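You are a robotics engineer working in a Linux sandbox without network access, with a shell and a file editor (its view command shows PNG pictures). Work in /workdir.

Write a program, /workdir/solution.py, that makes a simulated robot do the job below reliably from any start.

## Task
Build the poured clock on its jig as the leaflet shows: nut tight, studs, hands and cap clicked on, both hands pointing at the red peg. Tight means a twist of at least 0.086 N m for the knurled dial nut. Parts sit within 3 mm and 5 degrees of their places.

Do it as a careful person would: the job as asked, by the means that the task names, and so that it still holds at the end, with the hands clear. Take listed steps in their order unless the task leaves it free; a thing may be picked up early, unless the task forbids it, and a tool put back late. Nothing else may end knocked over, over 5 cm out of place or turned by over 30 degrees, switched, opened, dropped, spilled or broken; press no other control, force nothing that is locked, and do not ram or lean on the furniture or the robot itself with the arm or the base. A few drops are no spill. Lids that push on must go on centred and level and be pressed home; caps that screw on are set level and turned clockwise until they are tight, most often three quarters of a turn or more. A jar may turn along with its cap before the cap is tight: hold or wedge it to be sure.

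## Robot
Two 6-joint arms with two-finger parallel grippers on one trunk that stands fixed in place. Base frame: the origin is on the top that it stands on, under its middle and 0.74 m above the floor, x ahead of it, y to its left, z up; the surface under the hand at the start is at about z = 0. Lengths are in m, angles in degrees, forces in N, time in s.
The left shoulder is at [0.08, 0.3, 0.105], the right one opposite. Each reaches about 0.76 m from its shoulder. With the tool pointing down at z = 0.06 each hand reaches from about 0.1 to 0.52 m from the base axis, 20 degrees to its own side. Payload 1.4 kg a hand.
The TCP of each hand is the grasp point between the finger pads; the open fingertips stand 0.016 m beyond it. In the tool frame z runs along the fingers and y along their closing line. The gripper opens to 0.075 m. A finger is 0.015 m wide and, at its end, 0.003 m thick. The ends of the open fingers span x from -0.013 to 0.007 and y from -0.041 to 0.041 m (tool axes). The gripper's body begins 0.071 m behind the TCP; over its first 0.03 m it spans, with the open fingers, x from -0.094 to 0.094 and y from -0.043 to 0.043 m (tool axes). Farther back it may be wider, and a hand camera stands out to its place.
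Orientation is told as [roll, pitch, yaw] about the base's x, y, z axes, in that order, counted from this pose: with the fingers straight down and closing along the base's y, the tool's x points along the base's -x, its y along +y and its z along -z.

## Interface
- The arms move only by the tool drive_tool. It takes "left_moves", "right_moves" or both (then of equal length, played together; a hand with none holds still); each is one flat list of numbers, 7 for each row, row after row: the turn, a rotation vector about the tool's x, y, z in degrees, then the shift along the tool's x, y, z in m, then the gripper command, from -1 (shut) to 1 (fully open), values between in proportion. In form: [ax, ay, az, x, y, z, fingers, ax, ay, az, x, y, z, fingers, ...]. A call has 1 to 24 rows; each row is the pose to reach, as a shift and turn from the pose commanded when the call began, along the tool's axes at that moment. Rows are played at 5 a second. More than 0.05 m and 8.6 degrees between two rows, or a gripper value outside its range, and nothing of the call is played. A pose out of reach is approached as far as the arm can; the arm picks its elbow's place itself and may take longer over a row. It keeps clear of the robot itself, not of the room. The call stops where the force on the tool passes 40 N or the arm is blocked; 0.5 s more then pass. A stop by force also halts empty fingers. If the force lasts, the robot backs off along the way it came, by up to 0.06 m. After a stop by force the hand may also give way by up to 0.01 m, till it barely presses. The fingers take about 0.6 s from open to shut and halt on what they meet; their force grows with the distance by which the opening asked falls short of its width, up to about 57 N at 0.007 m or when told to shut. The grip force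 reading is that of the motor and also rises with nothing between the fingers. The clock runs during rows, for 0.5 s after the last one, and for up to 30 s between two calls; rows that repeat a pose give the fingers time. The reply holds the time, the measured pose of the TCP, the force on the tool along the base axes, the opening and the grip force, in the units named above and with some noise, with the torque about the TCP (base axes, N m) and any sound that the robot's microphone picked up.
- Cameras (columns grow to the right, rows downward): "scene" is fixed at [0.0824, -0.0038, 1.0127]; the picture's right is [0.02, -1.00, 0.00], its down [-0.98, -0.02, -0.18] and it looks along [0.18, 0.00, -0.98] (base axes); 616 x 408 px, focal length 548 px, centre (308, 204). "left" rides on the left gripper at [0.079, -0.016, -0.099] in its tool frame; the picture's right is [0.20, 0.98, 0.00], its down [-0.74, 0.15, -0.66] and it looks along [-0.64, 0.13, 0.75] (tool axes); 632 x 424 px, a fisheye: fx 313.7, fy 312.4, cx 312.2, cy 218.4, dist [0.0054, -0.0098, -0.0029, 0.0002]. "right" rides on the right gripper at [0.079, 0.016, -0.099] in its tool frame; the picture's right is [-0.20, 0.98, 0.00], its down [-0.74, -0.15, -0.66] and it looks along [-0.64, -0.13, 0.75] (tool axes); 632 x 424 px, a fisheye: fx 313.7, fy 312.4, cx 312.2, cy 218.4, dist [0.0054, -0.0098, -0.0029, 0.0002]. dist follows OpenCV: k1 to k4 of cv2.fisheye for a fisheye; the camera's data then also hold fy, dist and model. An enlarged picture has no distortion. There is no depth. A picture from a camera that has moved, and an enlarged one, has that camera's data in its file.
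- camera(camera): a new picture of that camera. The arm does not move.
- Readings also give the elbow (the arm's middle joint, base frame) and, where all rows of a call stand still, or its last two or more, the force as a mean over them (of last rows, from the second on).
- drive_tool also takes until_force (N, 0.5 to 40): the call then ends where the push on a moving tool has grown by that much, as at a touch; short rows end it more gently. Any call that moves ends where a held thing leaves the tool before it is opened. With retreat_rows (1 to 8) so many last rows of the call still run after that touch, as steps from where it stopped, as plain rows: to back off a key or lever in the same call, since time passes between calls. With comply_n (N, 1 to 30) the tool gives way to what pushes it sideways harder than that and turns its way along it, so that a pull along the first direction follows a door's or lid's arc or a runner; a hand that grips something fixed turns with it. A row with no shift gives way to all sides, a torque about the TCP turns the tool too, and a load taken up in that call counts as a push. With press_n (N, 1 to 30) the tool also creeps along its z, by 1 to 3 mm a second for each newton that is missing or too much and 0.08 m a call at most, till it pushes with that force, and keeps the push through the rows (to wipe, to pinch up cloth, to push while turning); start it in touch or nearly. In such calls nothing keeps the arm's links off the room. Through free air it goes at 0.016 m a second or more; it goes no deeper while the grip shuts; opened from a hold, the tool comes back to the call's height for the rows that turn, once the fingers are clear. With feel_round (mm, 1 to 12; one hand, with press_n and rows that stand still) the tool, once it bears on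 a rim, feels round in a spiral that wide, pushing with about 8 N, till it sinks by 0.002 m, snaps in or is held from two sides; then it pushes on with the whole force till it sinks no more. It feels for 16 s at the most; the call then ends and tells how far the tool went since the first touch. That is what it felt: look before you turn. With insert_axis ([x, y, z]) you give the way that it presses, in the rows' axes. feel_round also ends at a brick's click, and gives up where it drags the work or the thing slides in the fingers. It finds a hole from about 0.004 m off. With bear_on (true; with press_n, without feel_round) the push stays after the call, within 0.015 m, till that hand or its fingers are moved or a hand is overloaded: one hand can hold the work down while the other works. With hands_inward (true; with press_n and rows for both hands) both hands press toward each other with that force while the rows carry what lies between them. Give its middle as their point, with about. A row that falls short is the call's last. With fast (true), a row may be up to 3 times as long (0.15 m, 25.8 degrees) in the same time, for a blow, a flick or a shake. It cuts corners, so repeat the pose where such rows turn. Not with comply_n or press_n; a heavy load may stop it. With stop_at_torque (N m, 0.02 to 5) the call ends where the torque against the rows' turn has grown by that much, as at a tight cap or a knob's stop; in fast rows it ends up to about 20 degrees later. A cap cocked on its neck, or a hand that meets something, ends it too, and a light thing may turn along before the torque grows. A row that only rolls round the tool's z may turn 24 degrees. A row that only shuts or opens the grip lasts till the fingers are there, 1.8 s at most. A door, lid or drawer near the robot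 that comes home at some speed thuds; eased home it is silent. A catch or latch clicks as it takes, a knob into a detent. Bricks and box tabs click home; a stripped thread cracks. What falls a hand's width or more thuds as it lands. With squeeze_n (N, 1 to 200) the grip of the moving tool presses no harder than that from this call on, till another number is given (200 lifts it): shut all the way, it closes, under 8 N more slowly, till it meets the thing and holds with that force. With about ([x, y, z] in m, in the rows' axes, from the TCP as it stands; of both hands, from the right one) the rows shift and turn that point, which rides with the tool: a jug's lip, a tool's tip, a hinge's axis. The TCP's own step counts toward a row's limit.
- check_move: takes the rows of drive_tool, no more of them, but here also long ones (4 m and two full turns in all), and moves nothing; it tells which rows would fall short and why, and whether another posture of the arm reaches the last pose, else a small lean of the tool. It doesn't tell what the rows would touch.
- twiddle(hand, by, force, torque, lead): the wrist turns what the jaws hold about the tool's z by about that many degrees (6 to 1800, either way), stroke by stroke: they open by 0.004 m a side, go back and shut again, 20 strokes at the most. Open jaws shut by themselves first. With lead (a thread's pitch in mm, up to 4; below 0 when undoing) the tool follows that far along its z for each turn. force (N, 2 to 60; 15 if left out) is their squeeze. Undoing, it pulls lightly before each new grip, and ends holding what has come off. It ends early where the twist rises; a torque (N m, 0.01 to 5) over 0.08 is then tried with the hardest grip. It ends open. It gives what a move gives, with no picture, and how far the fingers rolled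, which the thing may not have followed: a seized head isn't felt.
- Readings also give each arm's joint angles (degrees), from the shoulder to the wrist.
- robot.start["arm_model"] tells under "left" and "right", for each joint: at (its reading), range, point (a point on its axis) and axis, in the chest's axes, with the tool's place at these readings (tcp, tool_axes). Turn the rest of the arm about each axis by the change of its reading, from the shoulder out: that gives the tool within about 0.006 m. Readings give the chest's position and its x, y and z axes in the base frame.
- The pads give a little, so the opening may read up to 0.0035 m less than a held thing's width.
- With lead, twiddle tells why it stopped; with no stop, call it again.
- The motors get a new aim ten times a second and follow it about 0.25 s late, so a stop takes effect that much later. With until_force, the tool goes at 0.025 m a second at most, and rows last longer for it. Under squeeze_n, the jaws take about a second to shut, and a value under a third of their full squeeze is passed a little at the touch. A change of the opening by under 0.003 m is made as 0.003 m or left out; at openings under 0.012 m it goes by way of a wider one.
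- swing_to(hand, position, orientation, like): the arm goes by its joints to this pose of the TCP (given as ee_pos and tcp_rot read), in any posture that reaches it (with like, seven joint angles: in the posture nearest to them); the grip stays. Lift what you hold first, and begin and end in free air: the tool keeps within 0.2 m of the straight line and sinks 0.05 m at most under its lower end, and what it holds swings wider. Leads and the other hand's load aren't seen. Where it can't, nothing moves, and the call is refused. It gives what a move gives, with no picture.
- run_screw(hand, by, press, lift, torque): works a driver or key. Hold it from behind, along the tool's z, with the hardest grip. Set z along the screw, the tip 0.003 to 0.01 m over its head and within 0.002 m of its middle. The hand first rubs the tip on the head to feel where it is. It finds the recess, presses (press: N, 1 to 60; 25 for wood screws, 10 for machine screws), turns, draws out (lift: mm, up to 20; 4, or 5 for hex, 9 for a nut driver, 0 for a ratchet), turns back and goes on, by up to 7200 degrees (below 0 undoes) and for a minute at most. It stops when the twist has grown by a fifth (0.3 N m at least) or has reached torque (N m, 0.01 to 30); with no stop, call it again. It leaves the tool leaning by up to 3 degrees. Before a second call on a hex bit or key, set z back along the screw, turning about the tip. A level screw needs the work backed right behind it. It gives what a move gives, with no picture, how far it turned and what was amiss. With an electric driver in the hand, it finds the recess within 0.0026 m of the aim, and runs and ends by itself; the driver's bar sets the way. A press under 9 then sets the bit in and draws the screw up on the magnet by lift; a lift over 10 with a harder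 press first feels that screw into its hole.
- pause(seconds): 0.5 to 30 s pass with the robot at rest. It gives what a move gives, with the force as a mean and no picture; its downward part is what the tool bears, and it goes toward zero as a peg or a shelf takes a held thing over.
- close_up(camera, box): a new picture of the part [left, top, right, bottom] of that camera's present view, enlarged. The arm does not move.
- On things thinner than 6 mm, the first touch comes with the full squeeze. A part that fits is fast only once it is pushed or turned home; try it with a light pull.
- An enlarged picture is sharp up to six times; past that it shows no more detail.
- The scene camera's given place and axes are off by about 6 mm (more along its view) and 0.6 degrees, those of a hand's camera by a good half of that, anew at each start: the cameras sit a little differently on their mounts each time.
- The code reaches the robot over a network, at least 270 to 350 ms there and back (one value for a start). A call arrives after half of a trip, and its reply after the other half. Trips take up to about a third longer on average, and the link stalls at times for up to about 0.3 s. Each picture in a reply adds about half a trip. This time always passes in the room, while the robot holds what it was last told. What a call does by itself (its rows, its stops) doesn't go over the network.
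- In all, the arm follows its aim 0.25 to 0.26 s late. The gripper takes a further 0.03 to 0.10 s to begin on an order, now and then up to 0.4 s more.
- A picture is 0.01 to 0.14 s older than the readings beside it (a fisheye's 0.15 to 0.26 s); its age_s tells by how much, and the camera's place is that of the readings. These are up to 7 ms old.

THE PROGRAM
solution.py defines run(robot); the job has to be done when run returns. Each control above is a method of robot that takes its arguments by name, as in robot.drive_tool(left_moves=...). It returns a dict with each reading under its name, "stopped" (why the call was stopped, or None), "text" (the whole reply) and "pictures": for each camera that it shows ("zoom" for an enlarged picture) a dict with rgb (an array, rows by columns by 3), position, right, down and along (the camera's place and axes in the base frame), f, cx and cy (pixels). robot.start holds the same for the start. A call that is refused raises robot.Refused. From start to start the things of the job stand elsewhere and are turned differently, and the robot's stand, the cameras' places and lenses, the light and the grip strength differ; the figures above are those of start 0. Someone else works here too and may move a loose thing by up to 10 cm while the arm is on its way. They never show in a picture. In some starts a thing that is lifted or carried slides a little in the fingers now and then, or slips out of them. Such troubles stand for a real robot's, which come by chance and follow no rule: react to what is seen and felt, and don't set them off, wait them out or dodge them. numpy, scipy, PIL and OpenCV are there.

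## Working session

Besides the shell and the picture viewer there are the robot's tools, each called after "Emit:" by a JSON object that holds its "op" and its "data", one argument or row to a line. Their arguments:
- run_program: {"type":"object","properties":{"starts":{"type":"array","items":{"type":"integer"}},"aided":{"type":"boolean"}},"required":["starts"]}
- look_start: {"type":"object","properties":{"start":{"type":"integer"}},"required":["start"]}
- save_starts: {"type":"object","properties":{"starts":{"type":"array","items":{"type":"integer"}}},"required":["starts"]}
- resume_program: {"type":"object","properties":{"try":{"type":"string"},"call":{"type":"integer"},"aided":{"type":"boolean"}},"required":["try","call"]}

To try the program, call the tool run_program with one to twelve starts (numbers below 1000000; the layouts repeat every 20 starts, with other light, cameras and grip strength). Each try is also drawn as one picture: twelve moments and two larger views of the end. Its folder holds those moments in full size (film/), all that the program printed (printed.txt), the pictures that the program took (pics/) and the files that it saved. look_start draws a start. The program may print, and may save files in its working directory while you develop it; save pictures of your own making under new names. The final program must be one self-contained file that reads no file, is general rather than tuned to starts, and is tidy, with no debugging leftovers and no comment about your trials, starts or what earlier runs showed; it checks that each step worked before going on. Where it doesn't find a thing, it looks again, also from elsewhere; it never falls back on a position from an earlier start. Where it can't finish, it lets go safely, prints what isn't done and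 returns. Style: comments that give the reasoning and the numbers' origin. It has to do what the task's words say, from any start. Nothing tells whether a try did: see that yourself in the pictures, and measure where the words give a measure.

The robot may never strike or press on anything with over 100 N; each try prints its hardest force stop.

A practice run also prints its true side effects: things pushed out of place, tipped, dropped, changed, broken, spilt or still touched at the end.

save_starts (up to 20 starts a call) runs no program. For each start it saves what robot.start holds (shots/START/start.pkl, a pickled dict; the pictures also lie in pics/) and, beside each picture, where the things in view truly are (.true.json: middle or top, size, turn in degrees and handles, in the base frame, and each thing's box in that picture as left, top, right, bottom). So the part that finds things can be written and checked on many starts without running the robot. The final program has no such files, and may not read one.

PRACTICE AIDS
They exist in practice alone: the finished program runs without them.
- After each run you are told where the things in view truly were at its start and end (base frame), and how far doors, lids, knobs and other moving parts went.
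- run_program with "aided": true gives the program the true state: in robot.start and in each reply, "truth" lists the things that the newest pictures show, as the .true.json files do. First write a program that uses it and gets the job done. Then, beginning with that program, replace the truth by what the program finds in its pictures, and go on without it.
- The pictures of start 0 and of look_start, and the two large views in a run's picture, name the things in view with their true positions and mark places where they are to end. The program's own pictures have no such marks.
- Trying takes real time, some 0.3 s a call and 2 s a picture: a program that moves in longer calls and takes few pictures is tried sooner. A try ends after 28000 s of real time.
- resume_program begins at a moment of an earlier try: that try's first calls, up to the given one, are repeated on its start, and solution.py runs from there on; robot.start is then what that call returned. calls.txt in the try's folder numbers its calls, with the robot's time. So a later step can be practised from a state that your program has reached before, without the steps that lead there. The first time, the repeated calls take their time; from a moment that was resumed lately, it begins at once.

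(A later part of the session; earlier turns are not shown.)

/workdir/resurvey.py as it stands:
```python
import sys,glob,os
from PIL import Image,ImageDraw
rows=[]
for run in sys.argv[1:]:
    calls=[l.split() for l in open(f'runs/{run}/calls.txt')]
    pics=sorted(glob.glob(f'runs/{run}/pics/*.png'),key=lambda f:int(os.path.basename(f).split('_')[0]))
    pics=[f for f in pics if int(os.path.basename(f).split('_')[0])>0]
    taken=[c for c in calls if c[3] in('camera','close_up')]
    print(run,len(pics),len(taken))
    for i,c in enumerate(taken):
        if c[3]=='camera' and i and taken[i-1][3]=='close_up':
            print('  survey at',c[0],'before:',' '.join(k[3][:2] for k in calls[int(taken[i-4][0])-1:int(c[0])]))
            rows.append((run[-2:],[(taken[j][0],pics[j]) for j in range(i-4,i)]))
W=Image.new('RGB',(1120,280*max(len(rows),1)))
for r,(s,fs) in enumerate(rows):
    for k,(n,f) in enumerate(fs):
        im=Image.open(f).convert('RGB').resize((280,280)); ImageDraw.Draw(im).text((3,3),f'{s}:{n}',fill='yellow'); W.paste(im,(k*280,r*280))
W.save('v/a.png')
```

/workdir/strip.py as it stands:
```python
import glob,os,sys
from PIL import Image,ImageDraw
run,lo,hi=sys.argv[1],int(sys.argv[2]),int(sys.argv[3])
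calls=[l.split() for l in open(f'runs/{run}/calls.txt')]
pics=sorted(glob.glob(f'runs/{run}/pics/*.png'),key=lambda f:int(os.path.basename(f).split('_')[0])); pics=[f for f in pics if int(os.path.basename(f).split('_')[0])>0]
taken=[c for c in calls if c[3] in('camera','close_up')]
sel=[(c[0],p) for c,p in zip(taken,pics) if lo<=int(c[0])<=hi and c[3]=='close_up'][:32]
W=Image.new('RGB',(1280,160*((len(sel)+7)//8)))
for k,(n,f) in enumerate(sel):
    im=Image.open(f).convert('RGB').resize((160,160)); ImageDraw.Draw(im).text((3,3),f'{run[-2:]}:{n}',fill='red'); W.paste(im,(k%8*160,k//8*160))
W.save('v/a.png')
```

View /workdir/runs/079_start92/film.png

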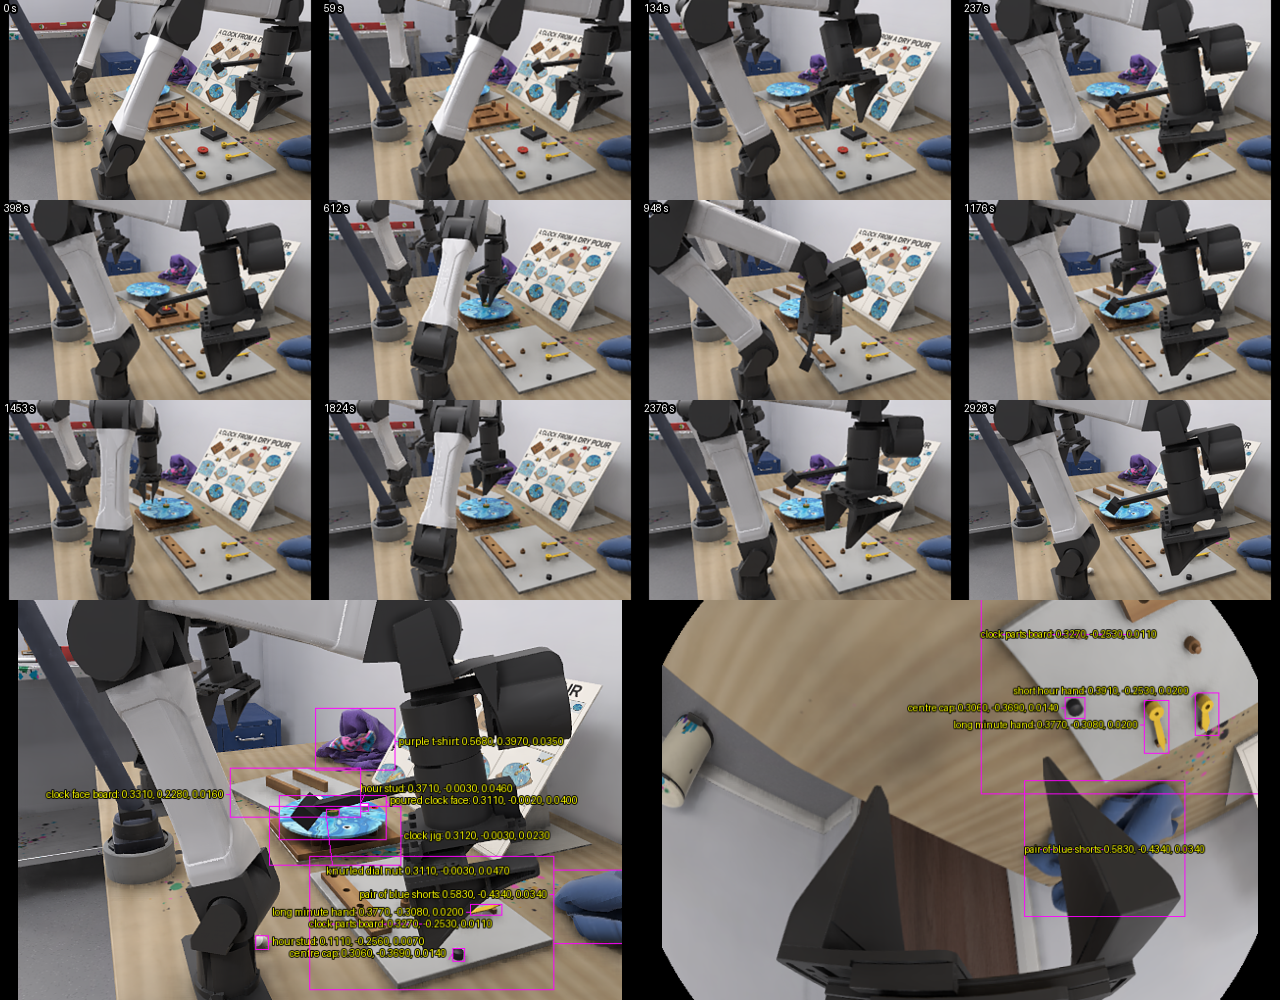

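```bash
cd /workdir && cp v/a.png v/b.png && python3 strip.py 079_start92 440 640 && sed -n 560,630p runs/079_start92/calls.txt | awk '{printf "%s:%s:%s ", $1,$2,substr($4,1,2)}'; echo; grep -n "^FOOT\|^BEYOND\|^SURVEY" -A4 solution.py; sed -n 517,598p solution.py
```

```text
560:1450.6:ch 561:1450.9:ch 562:1451.3:ch 563:1451.6:ch 564:1452.0:ch 565:1453.4:ch 566:1454.9:dr 567:1456.8:dr 568:1457.1:cl 569:1458.9:ch 570:1462.1:dr 571:1462.5:cl 572:1481.6:ch 573:1484.9:dr 574:1485.2:cl 575:1486.9:ch 576:1490.1:dr 577:1490.5:cl 578:1510.5:ch 579:1516.0:dr 580:1516.4:cl 581:1518.2:ch 582:1523.7:dr 583:1524.0:cl 584:1540.8:ch 585:1544.5:dr 586:1544.8:cl 587:1546.5:ch 588:1550.4:dr 589:1550.8:cl 590:1571.0:ch 591:1575.5:dr 592:1575.8:cl 593:1577.6:ch 594:1582.1:dr 595:1582.4:cl 596:1601.0:ch 597:1605.5:dr 598:1605.8:cl 599:1607.6:ch 600:1611.5:dr 601:1611.8:cl 602:1631.9:dr 603:1637.3:dr 604:1638.8:ch 605:1642.1:dr 606:1642.5:cl 607:1644.1:ch 608:1644.5:ch 609:1648.3:dr 610:1648.7:cl 611:1666.9:ch 612:1671.2:dr 613:1671.5:cl 614:1672.9:ch 615:1676.6:dr 616:1676.9:cl 617:1693.3:dr 618:1696.0:dr 619:1697.6:ch 620:1703.1:dr 621:1703.4:cl 622:1705.2:ch 623:1710.0:dr 624:1710.4:cl 625:1731.8:dr 626:1736.8:dr 627:1737.2:ca 628:1743.0:dr 629:1744.2:dr 630:1744.6:ca 
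972:FOOT = Shape(blocks=[(oblong(-42, 42, -108, 108), 0, 35)], spacing=50)
973:BEYOND = Shape(blocks=[(oblong(25, 900, -900, 900), 0, 75)], spacing=500)
974-
975-
976-# ---------------------------------------------------------------- the survey
977-
--
980:SURVEY = [(0.33, -0.25, 0.12, 0, 25, 0), (0.33, -0.27, 0.13, 0, 0, -25), (0.28, -0.31, 0.12, -85, 0, 0),
981-          (0.25, -0.33, 0.15, -85, 30, 0), (0.21, -0.38, 0.15, 0, 0, 0), (0.20, -0.20, 0.15, 0, 0, 0),
982-          (0.29, -0.25, 0.11, 0, 0, 0), (0.30, -0.22, 0.12, 90, 0, 0), (0.26, -0.20, 0.15, 100, 30, 0),
983-          (0.30, 0.0, 0.115, 110, 5, 0), (0.31, 0.02, 0.12, 50, 30, 0), (0.29, 0.0, 0.115, 0, 5, 0),
984-          (0.28, -0.02, 0.115, -45, 0, 0)]
        return reply

    def outward(self, point):
        """From the arm's upright axis to a point, level."""
        return flat(point - self.model.point[0])

    def raised(self, pose):
        """The pose over this one at which hand and load clear all things; it leans out if the joints need that."""
        points = GRIPPER if self.load is None else np.vstack([GRIPPER, self.load.held @ self.load.shape.points])
        away = self.outward(pose.p)
        place, options = pose.p + unit(away) * max(TURNING_RADIUS - length(away), 0), []
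        for lean in (0, 4, 8, 13, 20, 28, 36):
            R = turn(np.cross(unit(away), UP) * lean) @ pose.R
            options.append(Pose(flat(place, max(pose.p[2], CLEAR_LEVEL - (points @ R[2]).min())), R))
            if self.slack(options[-1]) > 0.5:
                return options[-1]
        return max(options, key=self.slack)

    def aside(self, pose):
        """The shift along the fingers' plane, 30 mm at most, that takes them out from under the mounted face's rim."""
        for face in self.cell.roofs:
            points = pose @ np.vstack([hand_points(0.012), hand_points(0.04)]) - face.middle
            low, way = points[points[:, 2] < 0, :2], unit(np.cross(pose.R[:, 1], UP))
            shifts = np.outer(np.arange(0, 31, 3) * MM, way * np.sign(way @ (pose.p - face.middle)))
            clear = [np.all(np.linalg.norm(low + shift[:2], axis=1) > FACE_RADIUS + 5 * MM) for shift in shifts]
            return shifts[np.argmax(clear) if any(clear) else -1]
        return np.zeros(3)

    def route(self, target):
        """Poses that lead up, across and down to the target, turning the way round that the wrist allows."""
        out, into = (pose.moved((shift := self.aside(pose)) + UP * length(shift) / 2) for pose in (self.pose, target))
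        first, last = self.raised(out), self.raised(into)
        q = self.joints_for(last)
        expected = 0.0 if q is None else self.side * (q - self.q) @ [-1, 0, 0, 0, 0, 1]
        change = last.R @ first.R.T
        twist = expected + wrap(bearing([change[0, 0] + change[1, 1], change[1, 0] - change[0, 1]]) - expected)
        untwisted = Pose(last.p, turn(-twist * UP) @ last.R)
        across = []
        for part in np.linspace(0, 1, int(abs(twist) / 35 + length(last.p - first.p) / 0.15) + 2)[1:-1]:
            between = first.toward(untwisted, part)
            across.append(self.raised(Pose(between.p, turn(part * twist * UP) @ between.R)))
        # Among the parts the hand goes straight up and down, as the raised poses may lie farther out.
        up, down = (pose.moved(UP * max(0.055 - pose.p[2], 0)) for pose in (out, into))
        return [out, up, first, *across, last, down, into, target]

    def can_reach(self, pose):
        """Ask the robot, which also knows its own body, about the way down to a pose and a place 5 mm inside it."""
        if any(length(flat(pose.p - other.p)) < 0.012 and length(turn_of(pose.R @ other.R.T)) < 12
               for other in self.blocked):
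            return False
        *across, over, down, _, _ = self.route(pose)
        descent = [*line(over, down, 0.02), *line(down, pose, 0.025), pose.moved(-5 * MM * unit(self.outward(pose.p)))]
        poses = [*across, over, *descent][-24:]
        q, rows = self.q, []
        for waypoint in poses:
            aim, found = self.aim_for(waypoint, q)
            q, step = q if found is None else found, self.read_pose.inv() @ aim
            rows += [*turn_of(step.R), *step.p, self.fingers]
        text = self.cell.call("check_move", **{self.hand + "_moves": [float(v) for v in rows]})["text"]
        short = re.search(r"fall short: ([^(]*)", text)
        return short is None or max(map(int, re.findall(r"\d+", short.group(1)))) <= len(poses) - len(descent)

    def travel(self, target, opening=None, shake=0.0):
        """Go to the target over the top of all things; the fingers take their new opening once they are up."""
        for _ in range(3):
            route = self.route(target)
            if opening not in (None, self.opening) and self.pose.p[2] < route[2].p[2] - 0.01:
                self.go(*route[:3])
                route = route[3:]
            if "force" in (self.go(*route, opening=opening, shake=shake)["stopped"] or ""):
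                self.blocked.append(target)
                raise Lost(f"something is in the way of the {self.hand} hand")
            if length(target.p - self.pose.p) < 8 * MM:
                return
        self.blocked.append(target)
        raise Stuck(f"the {self.hand} arm does not get to its place")

    def set_fingers(self, opening, rows=3, **options):
        self.opening = opening
        return self.drive(([0.0] * 6 + [self.fingers]) * rows, **options)

    def _placed(self, data):
```

View /workdir/v/a.png

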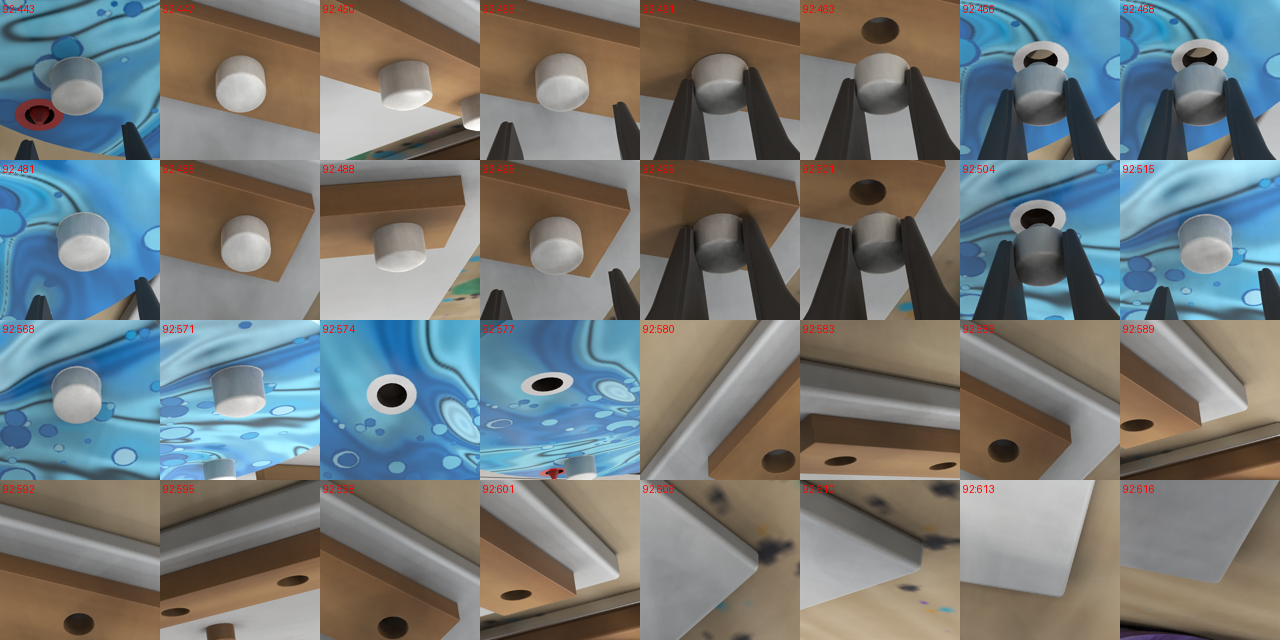

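View /workdir/v/b.png

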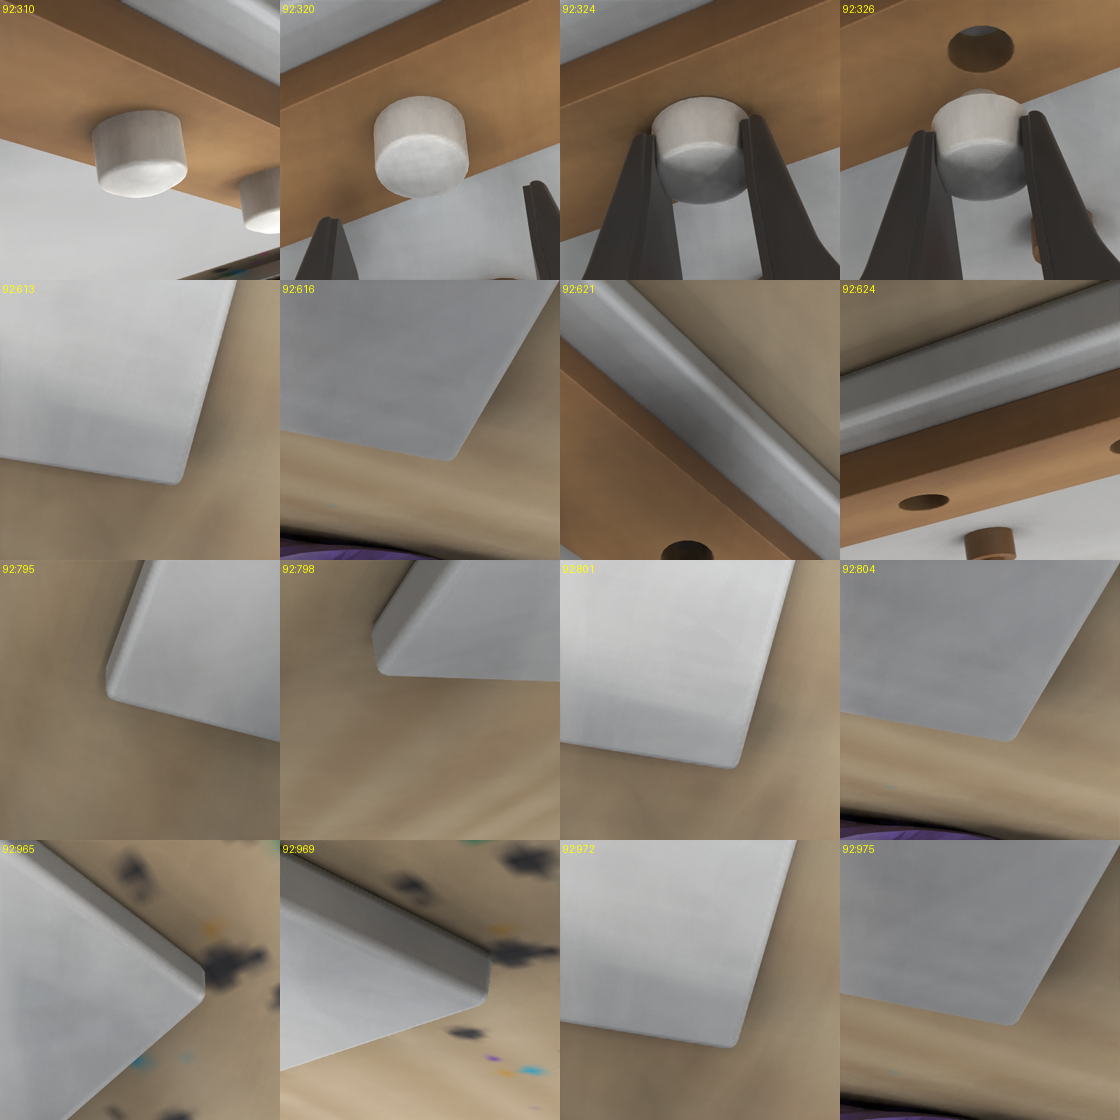

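```bash
cd /workdir && cp solution.py solution_079.py
```

```text
(no output)
```

Emit:
{"op": "run_program", "data": {
  "starts": [95,96,97,98,99,100]
}}

```text
start 95: the program ran to its end; ended at 1642 s after 632 calls; force stops 0; side effects: none; picture: runs/080_start95/film.png
truly, at the start (base frame, m): clock jig middle [0.243, -0.033, 0.023], turned -100.0 degrees; clock movement middle [0.272, -0.2, 0.036], turned -67.0 degrees; rubber washer middle [0.257, -0.303, 0.018], turned -90.0 degrees; poured clock face middle [0.281, 0.226, 0.034], turned -68.0 degrees; knurled dial nut middle [0.202, -0.388, 0.013], turned -90.0 degrees; hour stud middle [0.197, -0.208, 0.02], turned -90.0 degrees; hour stud middle [0.197, -0.25, 0.02], turned -90.0 degrees; hour stud middle [0.197, -0.292, 0.02], turned -90.0 degrees; hour stud middle [0.227, -0.351, 0.016], turned -42.0 degrees; short hour hand middle [0.341, -0.303, 0.02], turned -90.0 degrees; long minute hand middle [0.327, -0.358, 0.02], turned -90.0 degrees; centre cap middle [0.292, -0.459, 0.005], turned 160.0 degrees; purple t-shirt middle [0.518, 0.347, 0.035], its own corners (two of the hem, then the upper outer ends) [[0.599, 0.342, 0.002], [0.523, 0.324, 0.001], [0.502, 0.445, 0.001], [0.579, 0.274, 0.003]], the middle of its top edge [0.426, 0.4, 0.002], 17% lying open; clock parts board middle [0.277, -0.303, 0.011], turned -90.0 degrees; clock face board middle [0.281, 0.226, 0.016], turned -68.0 degrees; pair of blue shorts middle [0.533, -0.484, 0.034], its own corners (two of the hem, then the upper outer ends) [[0.579, -0.494, 0.001], [0.57, -0.365, 0.001], [0.466, -0.366, 0.006], [0.44, -0.514, 0.002]], the middle of its top edge [0.513, -0.408, 0.001], 18% lying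 open
truly, at the end (base frame, m): clock jig middle [0.243, -0.033, 0.023], turned -100.0 degrees; clock movement middle [0.243, -0.033, 0.045], turned -10.0 degrees; poured clock face middle [0.243, -0.034, 0.04], turned -100.0 degrees; knurled dial nut middle [0.243, -0.033, 0.047], turned 5.0 degrees; hour stud middle [0.233, -0.093, 0.046], turned -118.0 degrees; hour stud middle [0.303, -0.044, 0.046], turned -16.0 degrees; hour stud middle [0.184, -0.024, 0.046], turned 16.0 degrees; hour stud middle [0.253, 0.025, 0.046], turned -9.0 degrees; short hour hand middle [0.262, -0.036, 0.056], turned -100.0 degrees; long minute hand middle [0.273, -0.038, 0.064], turned -100.0 degrees; centre cap middle [0.243, -0.033, 0.073], turned -120.0 degrees; clock parts board middle [0.277, -0.303, 0.011], turned -90.0 degrees; clock face board middle [0.281, 0.226, 0.016], turned -68.0 degrees; purple t-shirt middle [0.518, 0.347, 0.035], its own corners (two of the hem, then the upper outer ends) [[0.599, 0.342, 0.002], [0.523, 0.324, 0.001], [0.502, 0.445, 0.001], [0.579, 0.274, 0.003]], the middle of its top edge [0.426, 0.4, 0.002], 17% lying open; pair of blue shorts middle [0.533, -0.484, 0.034], its own corners (two of the hem, then the upper outer ends) [[0.579, -0.494, 0.001], [0.57, -0.365, 0.001], [0.466, -0.366, 0.006], [0.44, -0.514, 0.002]], the middle of its top edge [0.513, -0.408, 0.001], 18% lying open
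The clock is built.

start 96: the program ran to its end; ended at 2623 s after 1019 calls; force stops 0; side effects: none; picture: runs/080_start96/film.png
truly, at the start (base frame, m): clock jig middle [0.262, 0.047, 0.023], turned -90.0 degrees; clock movement middle [0.328, -0.11, 0.036], turned 161.0 degrees; rubber washer middle [0.264, -0.204, 0.018], turned -92.0 degrees; poured clock face middle [0.235, 0.306, 0.034], turned -97.0 degrees; knurled dial nut middle [0.205, -0.287, 0.013], turned -92.0 degrees; hour stud middle [0.248, -0.111, 0.016], turned 135.0 degrees; hour stud middle [0.232, -0.151, 0.016], turned 82.0 degrees; hour stud middle [0.204, -0.191, 0.02], turned -92.0 degrees; hour stud middle [0.196, -0.263, 0.016], turned 179.0 degrees; short hour hand middle [0.348, -0.208, 0.02], turned -92.0 degrees; long minute hand middle [0.332, -0.262, 0.02], turned -92.0 degrees; centre cap middle [0.267, -0.278, 0.014], turned 25.0 degrees; pair of blue shorts middle [0.533, -0.384, 0.034], its own corners (two of the hem, then the upper outer ends) [[0.579, -0.394, 0.001], [0.57, -0.265, 0.001], [0.466, -0.266, 0.006], [0.44, -0.414, 0.002]], the middle of its top edge [0.513, -0.308, 0.001], 18% lying open; clock parts board middle [0.284, -0.205, 0.011], turned -92.0 degrees; clock face board middle [0.235, 0.306, 0.016], turned -97.0 degrees; purple t-shirt middle [0.518, 0.447, 0.035], its own corners (two of the hem, then the upper outer ends) [[0.599, 0.442, 0.002], [0.523, 0.424, 0.001], [0.502, 0.545, 0.001], [0.579, 0.374, 0.003]], the middle of its top edge [0.426, 0.5, 0.002], 17% lying open
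truly, at the end (base frame, m): clock jig middle [0.262, 0.047, 0.023], turned -90.0 degrees; clock movement middle [0.262, 0.048, 0.045], turned 180.0 degrees; poured clock face middle [0.262, 0.048, 0.04], turned -91.0 degrees; knurled dial nut middle [0.262, 0.048, 0.047], turned -129.0 degrees; hour stud middle [0.261, -0.012, 0.046], turned -175.0 degrees; hour stud middle [0.322, 0.048, 0.046], turned 113.0 degrees; hour stud middle [0.263, 0.108, 0.046], turned -35.0 degrees; hour stud middle [0.202, 0.049, 0.046], turned -60.0 degrees; short hour hand middle [0.281, 0.048, 0.056], turned -90.0 degrees; long minute hand middle [0.292, 0.047, 0.064], turned -91.0 degrees; centre cap middle [0.262, 0.048, 0.073], turned 98.0 degrees; clock face board middle [0.235, 0.306, 0.016], turned -97.0 degrees; clock parts board middle [0.284, -0.205, 0.011], turned -92.0 degrees; purple t-shirt middle [0.518, 0.447, 0.035], its own corners (two of the hem, then the upper outer ends) [[0.599, 0.442, 0.002], [0.523, 0.424, 0.001], [0.502, 0.545, 0.001], [0.579, 0.374, 0.003]], the middle of its top edge [0.426, 0.5, 0.002], 17% lying open; pair of blue shorts middle [0.533, -0.384, 0.034], its own corners (two of the hem, then the upper outer ends) [[0.579, -0.394, 0.001], [0.57, -0.265, 0.001], [0.466, -0.266, 0.006], [0.44, -0.414, 0.002]], the middle of its top edge [0.513, -0.308, 0.001], 18% lying open
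The clock is built.

start 97: the program ran to its end; ended at 1580 s after 581 calls; force stops 0; side effects: none; picture: runs/080_start97/film.png
truly, at the start (base frame, m): clock jig middle [0.312, -0.003, 0.023], turned -90.0 degrees; clock movement middle [0.365, -0.417, 0.032], turned -113.0 degrees; rubber washer middle [0.307, -0.253, 0.018], turned -90.0 degrees; poured clock face middle [0.283, 0.213, 0.034], turned -97.0 degrees; knurled dial nut middle [0.273, -0.324, 0.013], turned -132.0 degrees; hour stud middle [0.247, -0.158, 0.02], turned -90.0 degrees; hour stud middle [0.247, -0.2, 0.02], turned -90.0 degrees; hour stud middle [0.247, -0.242, 0.02], turned -90.0 degrees; hour stud middle [0.247, -0.284, 0.02], turned -90.0 degrees; short hour hand middle [0.391, -0.253, 0.02], turned -90.0 degrees; long minute hand middle [0.377, -0.308, 0.02], turned -90.0 degrees; centre cap middle [0.272, -0.405, 0.005], turned 56.0 degrees; clock parts board middle [0.327, -0.253, 0.011], turned -90.0 degrees; clock face board middle [0.283, 0.213, 0.016], turned -97.0 degrees; purple t-shirt middle [0.568, 0.397, 0.035], its own corners (two of the hem, then the upper outer ends) [[0.649, 0.392, 0.002], [0.573, 0.374, 0.001], [0.552, 0.495, 0.001], [0.629, 0.324, 0.003]], the middle of its top edge [0.476, 0.45, 0.002], 17% lying open; pair of blue shorts middle [0.583, -0.434, 0.034], its own corners (two of the hem, then the upper outer ends) [[0.629, -0.444, 0.001], [0.62, -0.315, 0.001], [0.516, -0.316, 0.006], [0.49, -0.464, 0.002]], the middle of its top edge [0.563, -0.358, 0.001], 18% lying open
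truly, at the end (base frame, m): clock jig middle [0.312, -0.003, 0.023], turned -90.0 degrees; poured clock face middle [0.311, -0.002, 0.04], turned -90.0 degrees; knurled dial nut middle [0.311, -0.003, 0.047], turned -117.0 degrees; hour stud middle [0.31, -0.062, 0.046], turned -88.0 degrees; hour stud middle [0.251, -0.002, 0.046], turned -60.0 degrees; hour stud middle [0.311, 0.058, 0.046], turned -30.0 degrees; hour stud middle [0.371, -0.002, 0.046], turned -87.0 degrees; short hour hand middle [0.33, -0.003, 0.056], turned -91.0 degrees; long minute hand middle [0.341, -0.003, 0.064], turned -91.0 degrees; centre cap middle [0.311, -0.003, 0.073], turned 160.0 degrees; clock parts board middle [0.327, -0.253, 0.011], turned -90.0 degrees; clock face board middle [0.283, 0.213, 0.016], turned -97.0 degrees; purple t-shirt middle [0.568, 0.397, 0.035], its own corners (two of the hem, then the upper outer ends) [[0.649, 0.392, 0.002], [0.573, 0.374, 0.001], [0.552, 0.495, 0.001], [0.629, 0.324, 0.003]], the middle of its top edge [0.476, 0.45, 0.002], 17% lying open; pair of blue shorts middle [0.583, -0.434, 0.034], its own corners (two of the hem, then the upper outer ends) [[0.629, -0.444, 0.001], [0.62, -0.315, 0.001], [0.516, -0.316, 0.006], [0.49, -0.464, 0.002]], the middle of its top edge [0.563, -0.358, 0.001], 18% lying open
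The clock is built.

start 98: the program ran to its end; ended at 3559 s after 1176 calls; force stops 0; side effects: none; picture: runs/080_start98/film.png
truly, at the start (base frame, m): clock jig middle [0.325, 0.024, 0.023], turned 93.0 degrees; clock movement middle [0.341, -0.175, 0.036], turned 22.0 degrees; rubber washer middle [0.309, -0.247, 0.018], turned -87.0 degrees; poured clock face middle [0.296, 0.265, 0.034], turned -76.0 degrees; knurled dial nut middle [0.244, -0.32, 0.013], turned 55.0 degrees; hour stud middle [0.244, -0.156, 0.02], turned -87.0 degrees; hour stud middle [0.272, -0.191, 0.016], turned 68.0 degrees; hour stud middle [0.249, -0.24, 0.02], turned -87.0 degrees; hour stud middle [0.251, -0.281, 0.02], turned -87.0 degrees; short hour hand middle [0.393, -0.242, 0.02], turned -87.0 degrees; long minute hand middle [0.382, -0.298, 0.02], turned -87.0 degrees; centre cap middle [0.319, -0.397, 0.005], turned 93.0 degrees; clock parts board middle [0.329, -0.246, 0.011], turned -87.0 degrees; clock face board middle [0.296, 0.265, 0.016], turned -76.0 degrees; purple t-shirt middle [0.568, 0.397, 0.035], its own corners (two of the hem, then the upper outer ends) [[0.649, 0.392, 0.002], [0.573, 0.374, 0.001], [0.552, 0.495, 0.001], [0.629, 0.324, 0.003]], the middle of its top edge [0.476, 0.45, 0.002], 17% lying open; pair of blue shorts middle [0.583, -0.434, 0.034], its own corners (two of the hem, then the upper outer ends) [[0.629, -0.444, 0.001], [0.62, -0.315, 0.001], [0.516, -0.316, 0.006], [0.49, -0.464, 0.002]], the middle of its top edge [0.563, -0.358, 0.001], 18% lying open
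truly, at the end (base frame, m): clock jig middle [0.325, 0.024, 0.023], turned 93.0 degrees; clock movement middle [0.325, 0.024, 0.045], turned 92.0 degrees; poured clock face middle [0.326, 0.024, 0.04], turned 94.0 degrees; knurled dial nut middle [0.325, 0.024, 0.047], turned 119.0 degrees; hour stud middle [0.33, -0.036, 0.046], turned -73.0 degrees; hour stud middle [0.385, 0.028, 0.046], turned 90.0 degrees; hour stud middle [0.266, 0.02, 0.046], turned 2.0 degrees; short hour hand middle [0.393, -0.242, 0.02], turned -87.0 degrees; long minute hand middle [0.382, -0.298, 0.02], turned -87.0 degrees; centre cap middle [0.319, -0.397, 0.005], turned 93.0 degrees; clock face board middle [0.296, 0.265, 0.016], turned -76.0 degrees; clock parts board middle [0.329, -0.246, 0.011], turned -87.0 degrees; purple t-shirt middle [0.568, 0.397, 0.035], its own corners (two of the hem, then the upper outer ends) [[0.649, 0.392, 0.002], [0.573, 0.374, 0.001], [0.552, 0.495, 0.001], [0.629, 0.324, 0.003]], the middle of its top edge [0.476, 0.45, 0.002], 17% lying open; pair of blue shorts middle [0.583, -0.434, 0.034], its own corners (two of the hem, then the upper outer ends) [[0.629, -0.444, 0.001], [0.62, -0.315, 0.001], [0.516, -0.316, 0.006], [0.49, -0.464, 0.002]], the middle of its top edge [0.563, -0.358, 0.001], 18% lying open
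Stopped: the stud is nowhere to be seen. Not done: stud 4 clicked in; hour hand clicked on, pointing at the peg; minute hand clicked on, pointing at the peg; cap clicked on, with both hands still at the peg.

start 99: the program ran to its end; ended at 1778 s after 662 calls; force stops 0; side effects: none; picture: runs/080_start99/film.png
truly, at the start (base frame, m): clock jig middle [0.312, 0.047, 0.023], turned -90.0 degrees; clock movement middle [0.357, -0.121, 0.036], turned -90.0 degrees; rubber washer middle [0.307, -0.203, 0.018], turned -90.0 degrees; poured clock face middle [0.293, 0.273, 0.034], turned -79.0 degrees; knurled dial nut middle [0.229, -0.302, 0.013], turned 52.0 degrees; hour stud middle [0.275, -0.103, 0.016], turned 167.0 degrees; hour stud middle [0.247, -0.15, 0.02], turned -90.0 degrees; hour stud middle [0.247, -0.192, 0.02], turned -90.0 degrees; hour stud middle [0.247, -0.234, 0.02], turned -90.0 degrees; short hour hand middle [0.391, -0.203, 0.02], turned -90.0 degrees; long minute hand middle [0.377, -0.258, 0.02], turned -90.0 degrees; centre cap middle [0.315, -0.259, 0.014], turned 71.0 degrees; clock face board middle [0.293, 0.273, 0.016], turned -79.0 degrees; clock parts board middle [0.327, -0.203, 0.011], turned -90.0 degrees; pair of blue shorts middle [0.583, -0.384, 0.034], its own corners (two of the hem, then the upper outer ends) [[0.629, -0.394, 0.001], [0.62, -0.265, 0.001], [0.516, -0.266, 0.006], [0.49, -0.414, 0.002]], the middle of its top edge [0.563, -0.308, 0.001], 18% lying open; purple t-shirt middle [0.568, 0.447, 0.035], its own corners (two of the hem, then the upper outer ends) [[0.649, 0.442, 0.002], [0.573, 0.424, 0.001], [0.552, 0.545, 0.001], [0.629, 0.374, 0.003]], the middle of its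 top edge [0.476, 0.5, 0.002], 17% lying open
truly, at the end (base frame, m): clock jig middle [0.229, 0.013, 0.023], turned -90.0 degrees; clock movement middle [0.229, 0.012, 0.045], turned 0.0 degrees; rubber washer middle [0.23, 0.013, 0.036], turned -55.0 degrees; poured clock face middle [0.23, 0.013, 0.04], turned -90.0 degrees; knurled dial nut middle [0.229, 0.012, 0.047], turned 37.0 degrees; hour stud middle [0.229, -0.047, 0.046], turned -161.0 degrees; hour stud middle [0.17, 0.013, 0.046], turned -60.0 degrees; hour stud middle [0.23, 0.073, 0.046], turned -59.0 degrees; hour stud middle [0.29, 0.013, 0.046], turned -27.0 degrees; short hour hand middle [0.249, 0.013, 0.056], turned -90.0 degrees; long minute hand middle [0.26, 0.012, 0.064], turned -91.0 degrees; centre cap middle [0.229, 0.012, 0.073], turned 121.0 degrees; clock face board middle [0.293, 0.273, 0.016], turned -79.0 degrees; clock parts board middle [0.327, -0.203, 0.011], turned -90.0 degrees; purple t-shirt middle [0.568, 0.447, 0.035], its own corners (two of the hem, then the upper outer ends) [[0.649, 0.442, 0.002], [0.573, 0.424, 0.001], [0.552, 0.545, 0.001], [0.629, 0.374, 0.003]], the middle of its top edge [0.476, 0.5, 0.002], 17% lying open; pair of blue shorts middle [0.583, -0.384, 0.034], its own corners (two of the hem, then the upper outer ends) [[0.629, -0.394, 0.001], [0.62, -0.265, 0.001], [0.516, -0.266, 0.006], [0.49, -0.414, 0.002]], the middle of its top edge [0.563, -0.308, 0.001], 18% lying open
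The clock is built.

start 100: the program ran to its end; ended at 1620 s after 623 calls; force stops 0; side effects: none; picture: runs/080_start100/film.png
truly, at the start (base frame, m): clock jig middle [0.312, -0.003, 0.023], turned -90.0 degrees; clock movement middle [0.385, -0.183, 0.036], turned -146.0 degrees; rubber washer middle [0.308, -0.25, 0.018], turned -89.0 degrees; poured clock face middle [0.302, 0.239, 0.034], turned -92.0 degrees; knurled dial nut middle [0.255, -0.336, 0.013], turned -89.0 degrees; hour stud middle [0.247, -0.156, 0.02], turned -89.0 degrees; hour stud middle [0.247, -0.198, 0.02], turned -89.0 degrees; hour stud middle [0.248, -0.24, 0.02], turned -89.0 degrees; hour stud middle [0.275, -0.307, 0.016], turned -120.0 degrees; short hour hand middle [0.392, -0.248, 0.02], turned -89.0 degrees; long minute hand middle [0.379, -0.303, 0.02], turned -89.0 degrees; centre cap middle [0.346, -0.339, 0.014], turned 39.0 degrees; clock parts board middle [0.328, -0.249, 0.011], turned -89.0 degrees; clock face board middle [0.302, 0.239, 0.016], turned -92.0 degrees; purple t-shirt middle [0.568, 0.397, 0.035], its own corners (two of the hem, then the upper outer ends) [[0.649, 0.392, 0.002], [0.573, 0.374, 0.001], [0.552, 0.495, 0.001], [0.629, 0.324, 0.003]], the middle of its top edge [0.476, 0.45, 0.002], 17% lying open; pair of blue shorts middle [0.583, -0.434, 0.034], its own corners (two of the hem, then the upper outer ends) [[0.629, -0.444, 0.001], [0.62, -0.315, 0.001], [0.516, -0.316, 0.006], [0.49, -0.464, 0.002]], the middle of its top edge [0.563, -0.358, 0.001], 18% lying open
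truly, at the end (base frame, m): clock jig middle [0.312, -0.003, 0.023], turned -90.0 degrees; clock movement middle [0.312, -0.002, 0.045], turned -90.0 degrees; poured clock face middle [0.311, -0.001, 0.04], turned -91.0 degrees; knurled dial nut middle [0.312, -0.002, 0.047], turned -29.0 degrees; hour stud middle [0.251, 0.0, 0.046], turned -59.0 degrees; hour stud middle [0.312, 0.059, 0.046], turned -74.0 degrees; hour stud middle [0.371, -0.003, 0.046], turned -90.0 degrees; hour stud middle [0.31, -0.061, 0.046], turned -133.0 degrees; short hour hand middle [0.331, -0.002, 0.056], turned -91.0 degrees; long minute hand middle [0.342, -0.003, 0.064], turned -91.0 degrees; centre cap middle [0.312, -0.002, 0.073], turned 99.0 degrees; clock face board middle [0.302, 0.239, 0.016], turned -92.0 degrees; clock parts board middle [0.328, -0.249, 0.011], turned -89.0 degrees; purple t-shirt middle [0.568, 0.397, 0.035], its own corners (two of the hem, then the upper outer ends) [[0.649, 0.392, 0.002], [0.573, 0.374, 0.001], [0.552, 0.495, 0.001], [0.629, 0.324, 0.003]], the middle of its top edge [0.476, 0.45, 0.002], 17% lying open; pair of blue shorts middle [0.583, -0.434, 0.034], its own corners (two of the hem, then the upper outer ends) [[0.629, -0.444, 0.001], [0.62, -0.315, 0.001], [0.516, -0.316, 0.006], [0.49, -0.464, 0.002]], the middle of its top edge [0.563, -0.358, 0.001], 18% lying open
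The clock is built.
```

```bash
cd /workdir && python3 resurvey.py 080_start98 && grep -c . runs/080_start98/calls.txt && awk '$4=="check_move"{n++; next} {if(n>8) print "  ", n, "checks before", $1; n=0}' runs/080_start98/calls.txt | tr '\n' ';'; sed -n 1621,1642p solution.py; sed -n 2001,2036p solution.py; sed -n 2156,2162p solution.py; sed -n 2237,2278p solution.py; grep -n "^CLEAR_LEVEL\|^TURNING_RADIUS" solution.py; sed -n 976,985p solution.py
```

```text
080_start98 297 297
  survey at 404 before: cl ch ch dr dr dr cl dr dr dr cl dr cl dr dr dr dr ca
  survey at 540 before: cl ch ch ch ch dr dr cl dr dr dr cl dr cl dr dr dr dr ca
  survey at 850 before: cl ch dr cl ch dr cl ch dr cl dr dr ca
  survey at 971 before: cl ch dr cl ch dr cl ch dr cl dr dr dr ca
  survey at 1099 before: cl ch dr cl ch dr cl ch dr cl dr dr ca
1176
   9 checks before 117;   10 checks before 215;   10 checks before 635;   21 checks before 679;   14 checks before 748;    def posture(self, arm, thing):
        """Find how a part rests that can tumble. A view from above places it; a flat one shows which end is up."""
        views = []
        for lean in (8, 44):
            self.face_toward(arm, thing, lean)
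            views.append(self.look(arm, [thing], 10 * MM))
        # The two scores of a true fit mostly add up to 1.3 or more; chance on the face's swirls stays under 1.
        posture = Posture(thing, views, self.hiding(thing))
        evidence, *scores, pose = posture.on_floor(self.fixed)
        if sum(scores) < 1.3:
            free = posture.anyhow()
            # The white ring round an empty hole of the face passes for a stud that is sunk into it.
            if free[0] > 1.25 * evidence and gaps(free[3] @ WAIST, self.fixed) > MM:
                _, *scores, pose = free
                lowest = (pose @ thing.shape.points)[:, 2].min()
                thing.floor = min(floors_at(thing.kind, pose.p, self.fixed), key=lambda z: abs(z - lowest))
        if min(scores) < CHANCE or sum(scores) < 1:
            raise Lost(f"the {thing.kind.name} is not where it was seen")
        if thing.shape is NUT and pose.R[:, 2] @ thing.pose.R[:, 2] < -0.5:  # its ends look alike: keep track of them
            pose = about(pose @ thing.kind.middle, 180 * pose.R[:, 0]) @ pose
        thing.pose = pose

def mount(bench, name, seat, mark, looks, rims, finish):
    """Fetch a part, put it on its seat and see that it sits there.

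    looks: the heights (mm) at which it is lined up; rims: the further heights that it has to sink to.
    """
    kind = KINDS[name]
    if kind in bench.astray and kind.shape not in (MOVEMENT, FACE):
        thing = bench.look_at_seat(kind, seat, (looks[0] - 4) * MM)
        # What has fallen right into place stays: a nut has caught the thread there and would lift the whole clock.
        if thing and finish is lay and thing.pose.p[2] < seat.p[2] + 2.5 * MM:
            return bench.count_as_mounted(thing)
    arm, seat = bench.fetch(name, [seat @ Pose(R=turn(UP * yaw)) for yaw in range(0, 360, kind.period or 15)])
    thing, bench.cell.unsnapped = arm.load, 1
    arm.travel((seat @ thing.held.inv()).moved(UP * (looks[0] + 2) * MM), shake=0.4)
    # Only a part that is held for pressing stays put in the fingers under the 8 N of the robot's own search.
    searches = {press: [circle, feel_round], point_and_press: [feel_round]}.get(finish, [circle])
    for _ in range(3):
        for height in (*looks, *rims):
            if height != looks[0] and not sinks(arm, seat, height * MM, searches):
                break
            if height in looks:
                seat = line_up(bench, arm, seat, mark, height * MM)
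        else:
            if finish(bench, arm, seat @ thing.held.inv()):
                bench.release(arm)
                thing.pose, thing.floor = seat, seat.p[2]
                # What has snapped home is fast, even if the light leaves its outline faint.
                bench.spot(arm, thing, 2.5 * MM, sure=not bench.cell.unsnapped)
                return bench.count_as_mounted(thing)
        clear_of_pin = (seat @ thing.held.inv()).p[2] + (looks[0] + 4) * MM
        arm.go(Pose(flat(arm.pose.p, clear_of_pin), arm.pose.R), stride=3 * MM, shake=0.4)
    raise Stuck(f"the {name} does not go onto its seat")


# ---------------------------------------------------------------- the leaflet's steps

def mount_stud(bench):
    face = bench.the("face")
    holes = [face.pose @ Pose(np.array([x, y, 5]) * MM) for x, y in STUD_HOLES]
    seat = Pose(next(hole for hole in holes if gaps(hole.p + 4 * MM * UP, bench.mounted("stud")) > 0.01).p)
    mount(bench, "stud", seat, Thing(face.kind, seat, shape=HOLE), [7.5], [1], press)


def attempt(bench, stage):
    """Do a stage; where it goes wrong, put down what is held, look round if a thing is lost, and begin again."""
    trouble = None
    for _ in range(10):
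        try:
            bench.put_away()
            if isinstance(trouble, Lost):
                bench.look_round()
            return stage(bench)
        except (Lost, Stuck) as error:
            trouble = error
    raise trouble


def stand_clear(cell):
    """Park both arms. A load that found no better place is lowered till it touches, and left there."""
    for arm in sorted(cell.arms.values(), key=lambda arm: abs(arm.pose.p[1])):
        with contextlib.suppress(Trouble):
            if arm.load is not None:
                arm.go(Pose(flat(arm.pose.p, TIP_Z), arm.pose.R), stride=5 * MM, touch=True, until_force=12)
                arm.load = None
                arm.set_fingers(min(arm.width + LET_GO, FULL_OPENING), 4)
        with contextlib.suppress(Trouble):
            park(arm)


def run(robot):
    cell, bench, steps = Cell(robot), None, list(STEPS)
    try:
        bench = Bench(cell)
        while steps:
            for stage in steps[0][1:]:
                attempt(bench, stage)
            steps.pop(0)
        print("The clock is built.")
    except FAILURES as trouble:
        print(f"Stopped: {trouble}. Not done: {'; '.join(step[0] for step in steps)}.")
        with contextlib.suppress(*FAILURES):
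            if bench:
                bench.put_away()
    finally:
        stand_clear(cell)
396:CLEAR_LEVEL = 0.086  # the finished clock stands 78 mm high, and nothing near it is taller
397:TURNING_RADIUS = 0.2  # nearer to the arm's upright axis, a turning hand's camera meets the shoulder
# ---------------------------------------------------------------- the survey

# Views for the right hand, mirrored for the left: x, y, z (m), then yaw, lean and roll (degrees). They cover the
# table and vary every joint. The fingertips stay over 90 mm high, as the arms are not calibrated yet.
SURVEY = [(0.33, -0.25, 0.12, 0, 25, 0), (0.33, -0.27, 0.13, 0, 0, -25), (0.28, -0.31, 0.12, -85, 0, 0),
          (0.25, -0.33, 0.15, -85, 30, 0), (0.21, -0.38, 0.15, 0, 0, 0), (0.20, -0.20, 0.15, 0, 0, 0),
          (0.29, -0.25, 0.11, 0, 0, 0), (0.30, -0.22, 0.12, 90, 0, 0), (0.26, -0.20, 0.15, 100, 30, 0),
          (0.30, 0.0, 0.115, 110, 5, 0), (0.31, 0.02, 0.12, 50, 30, 0), (0.29, 0.0, 0.115, 0, 5, 0),
          (0.28, -0.02, 0.115, -45, 0, 0)]
```

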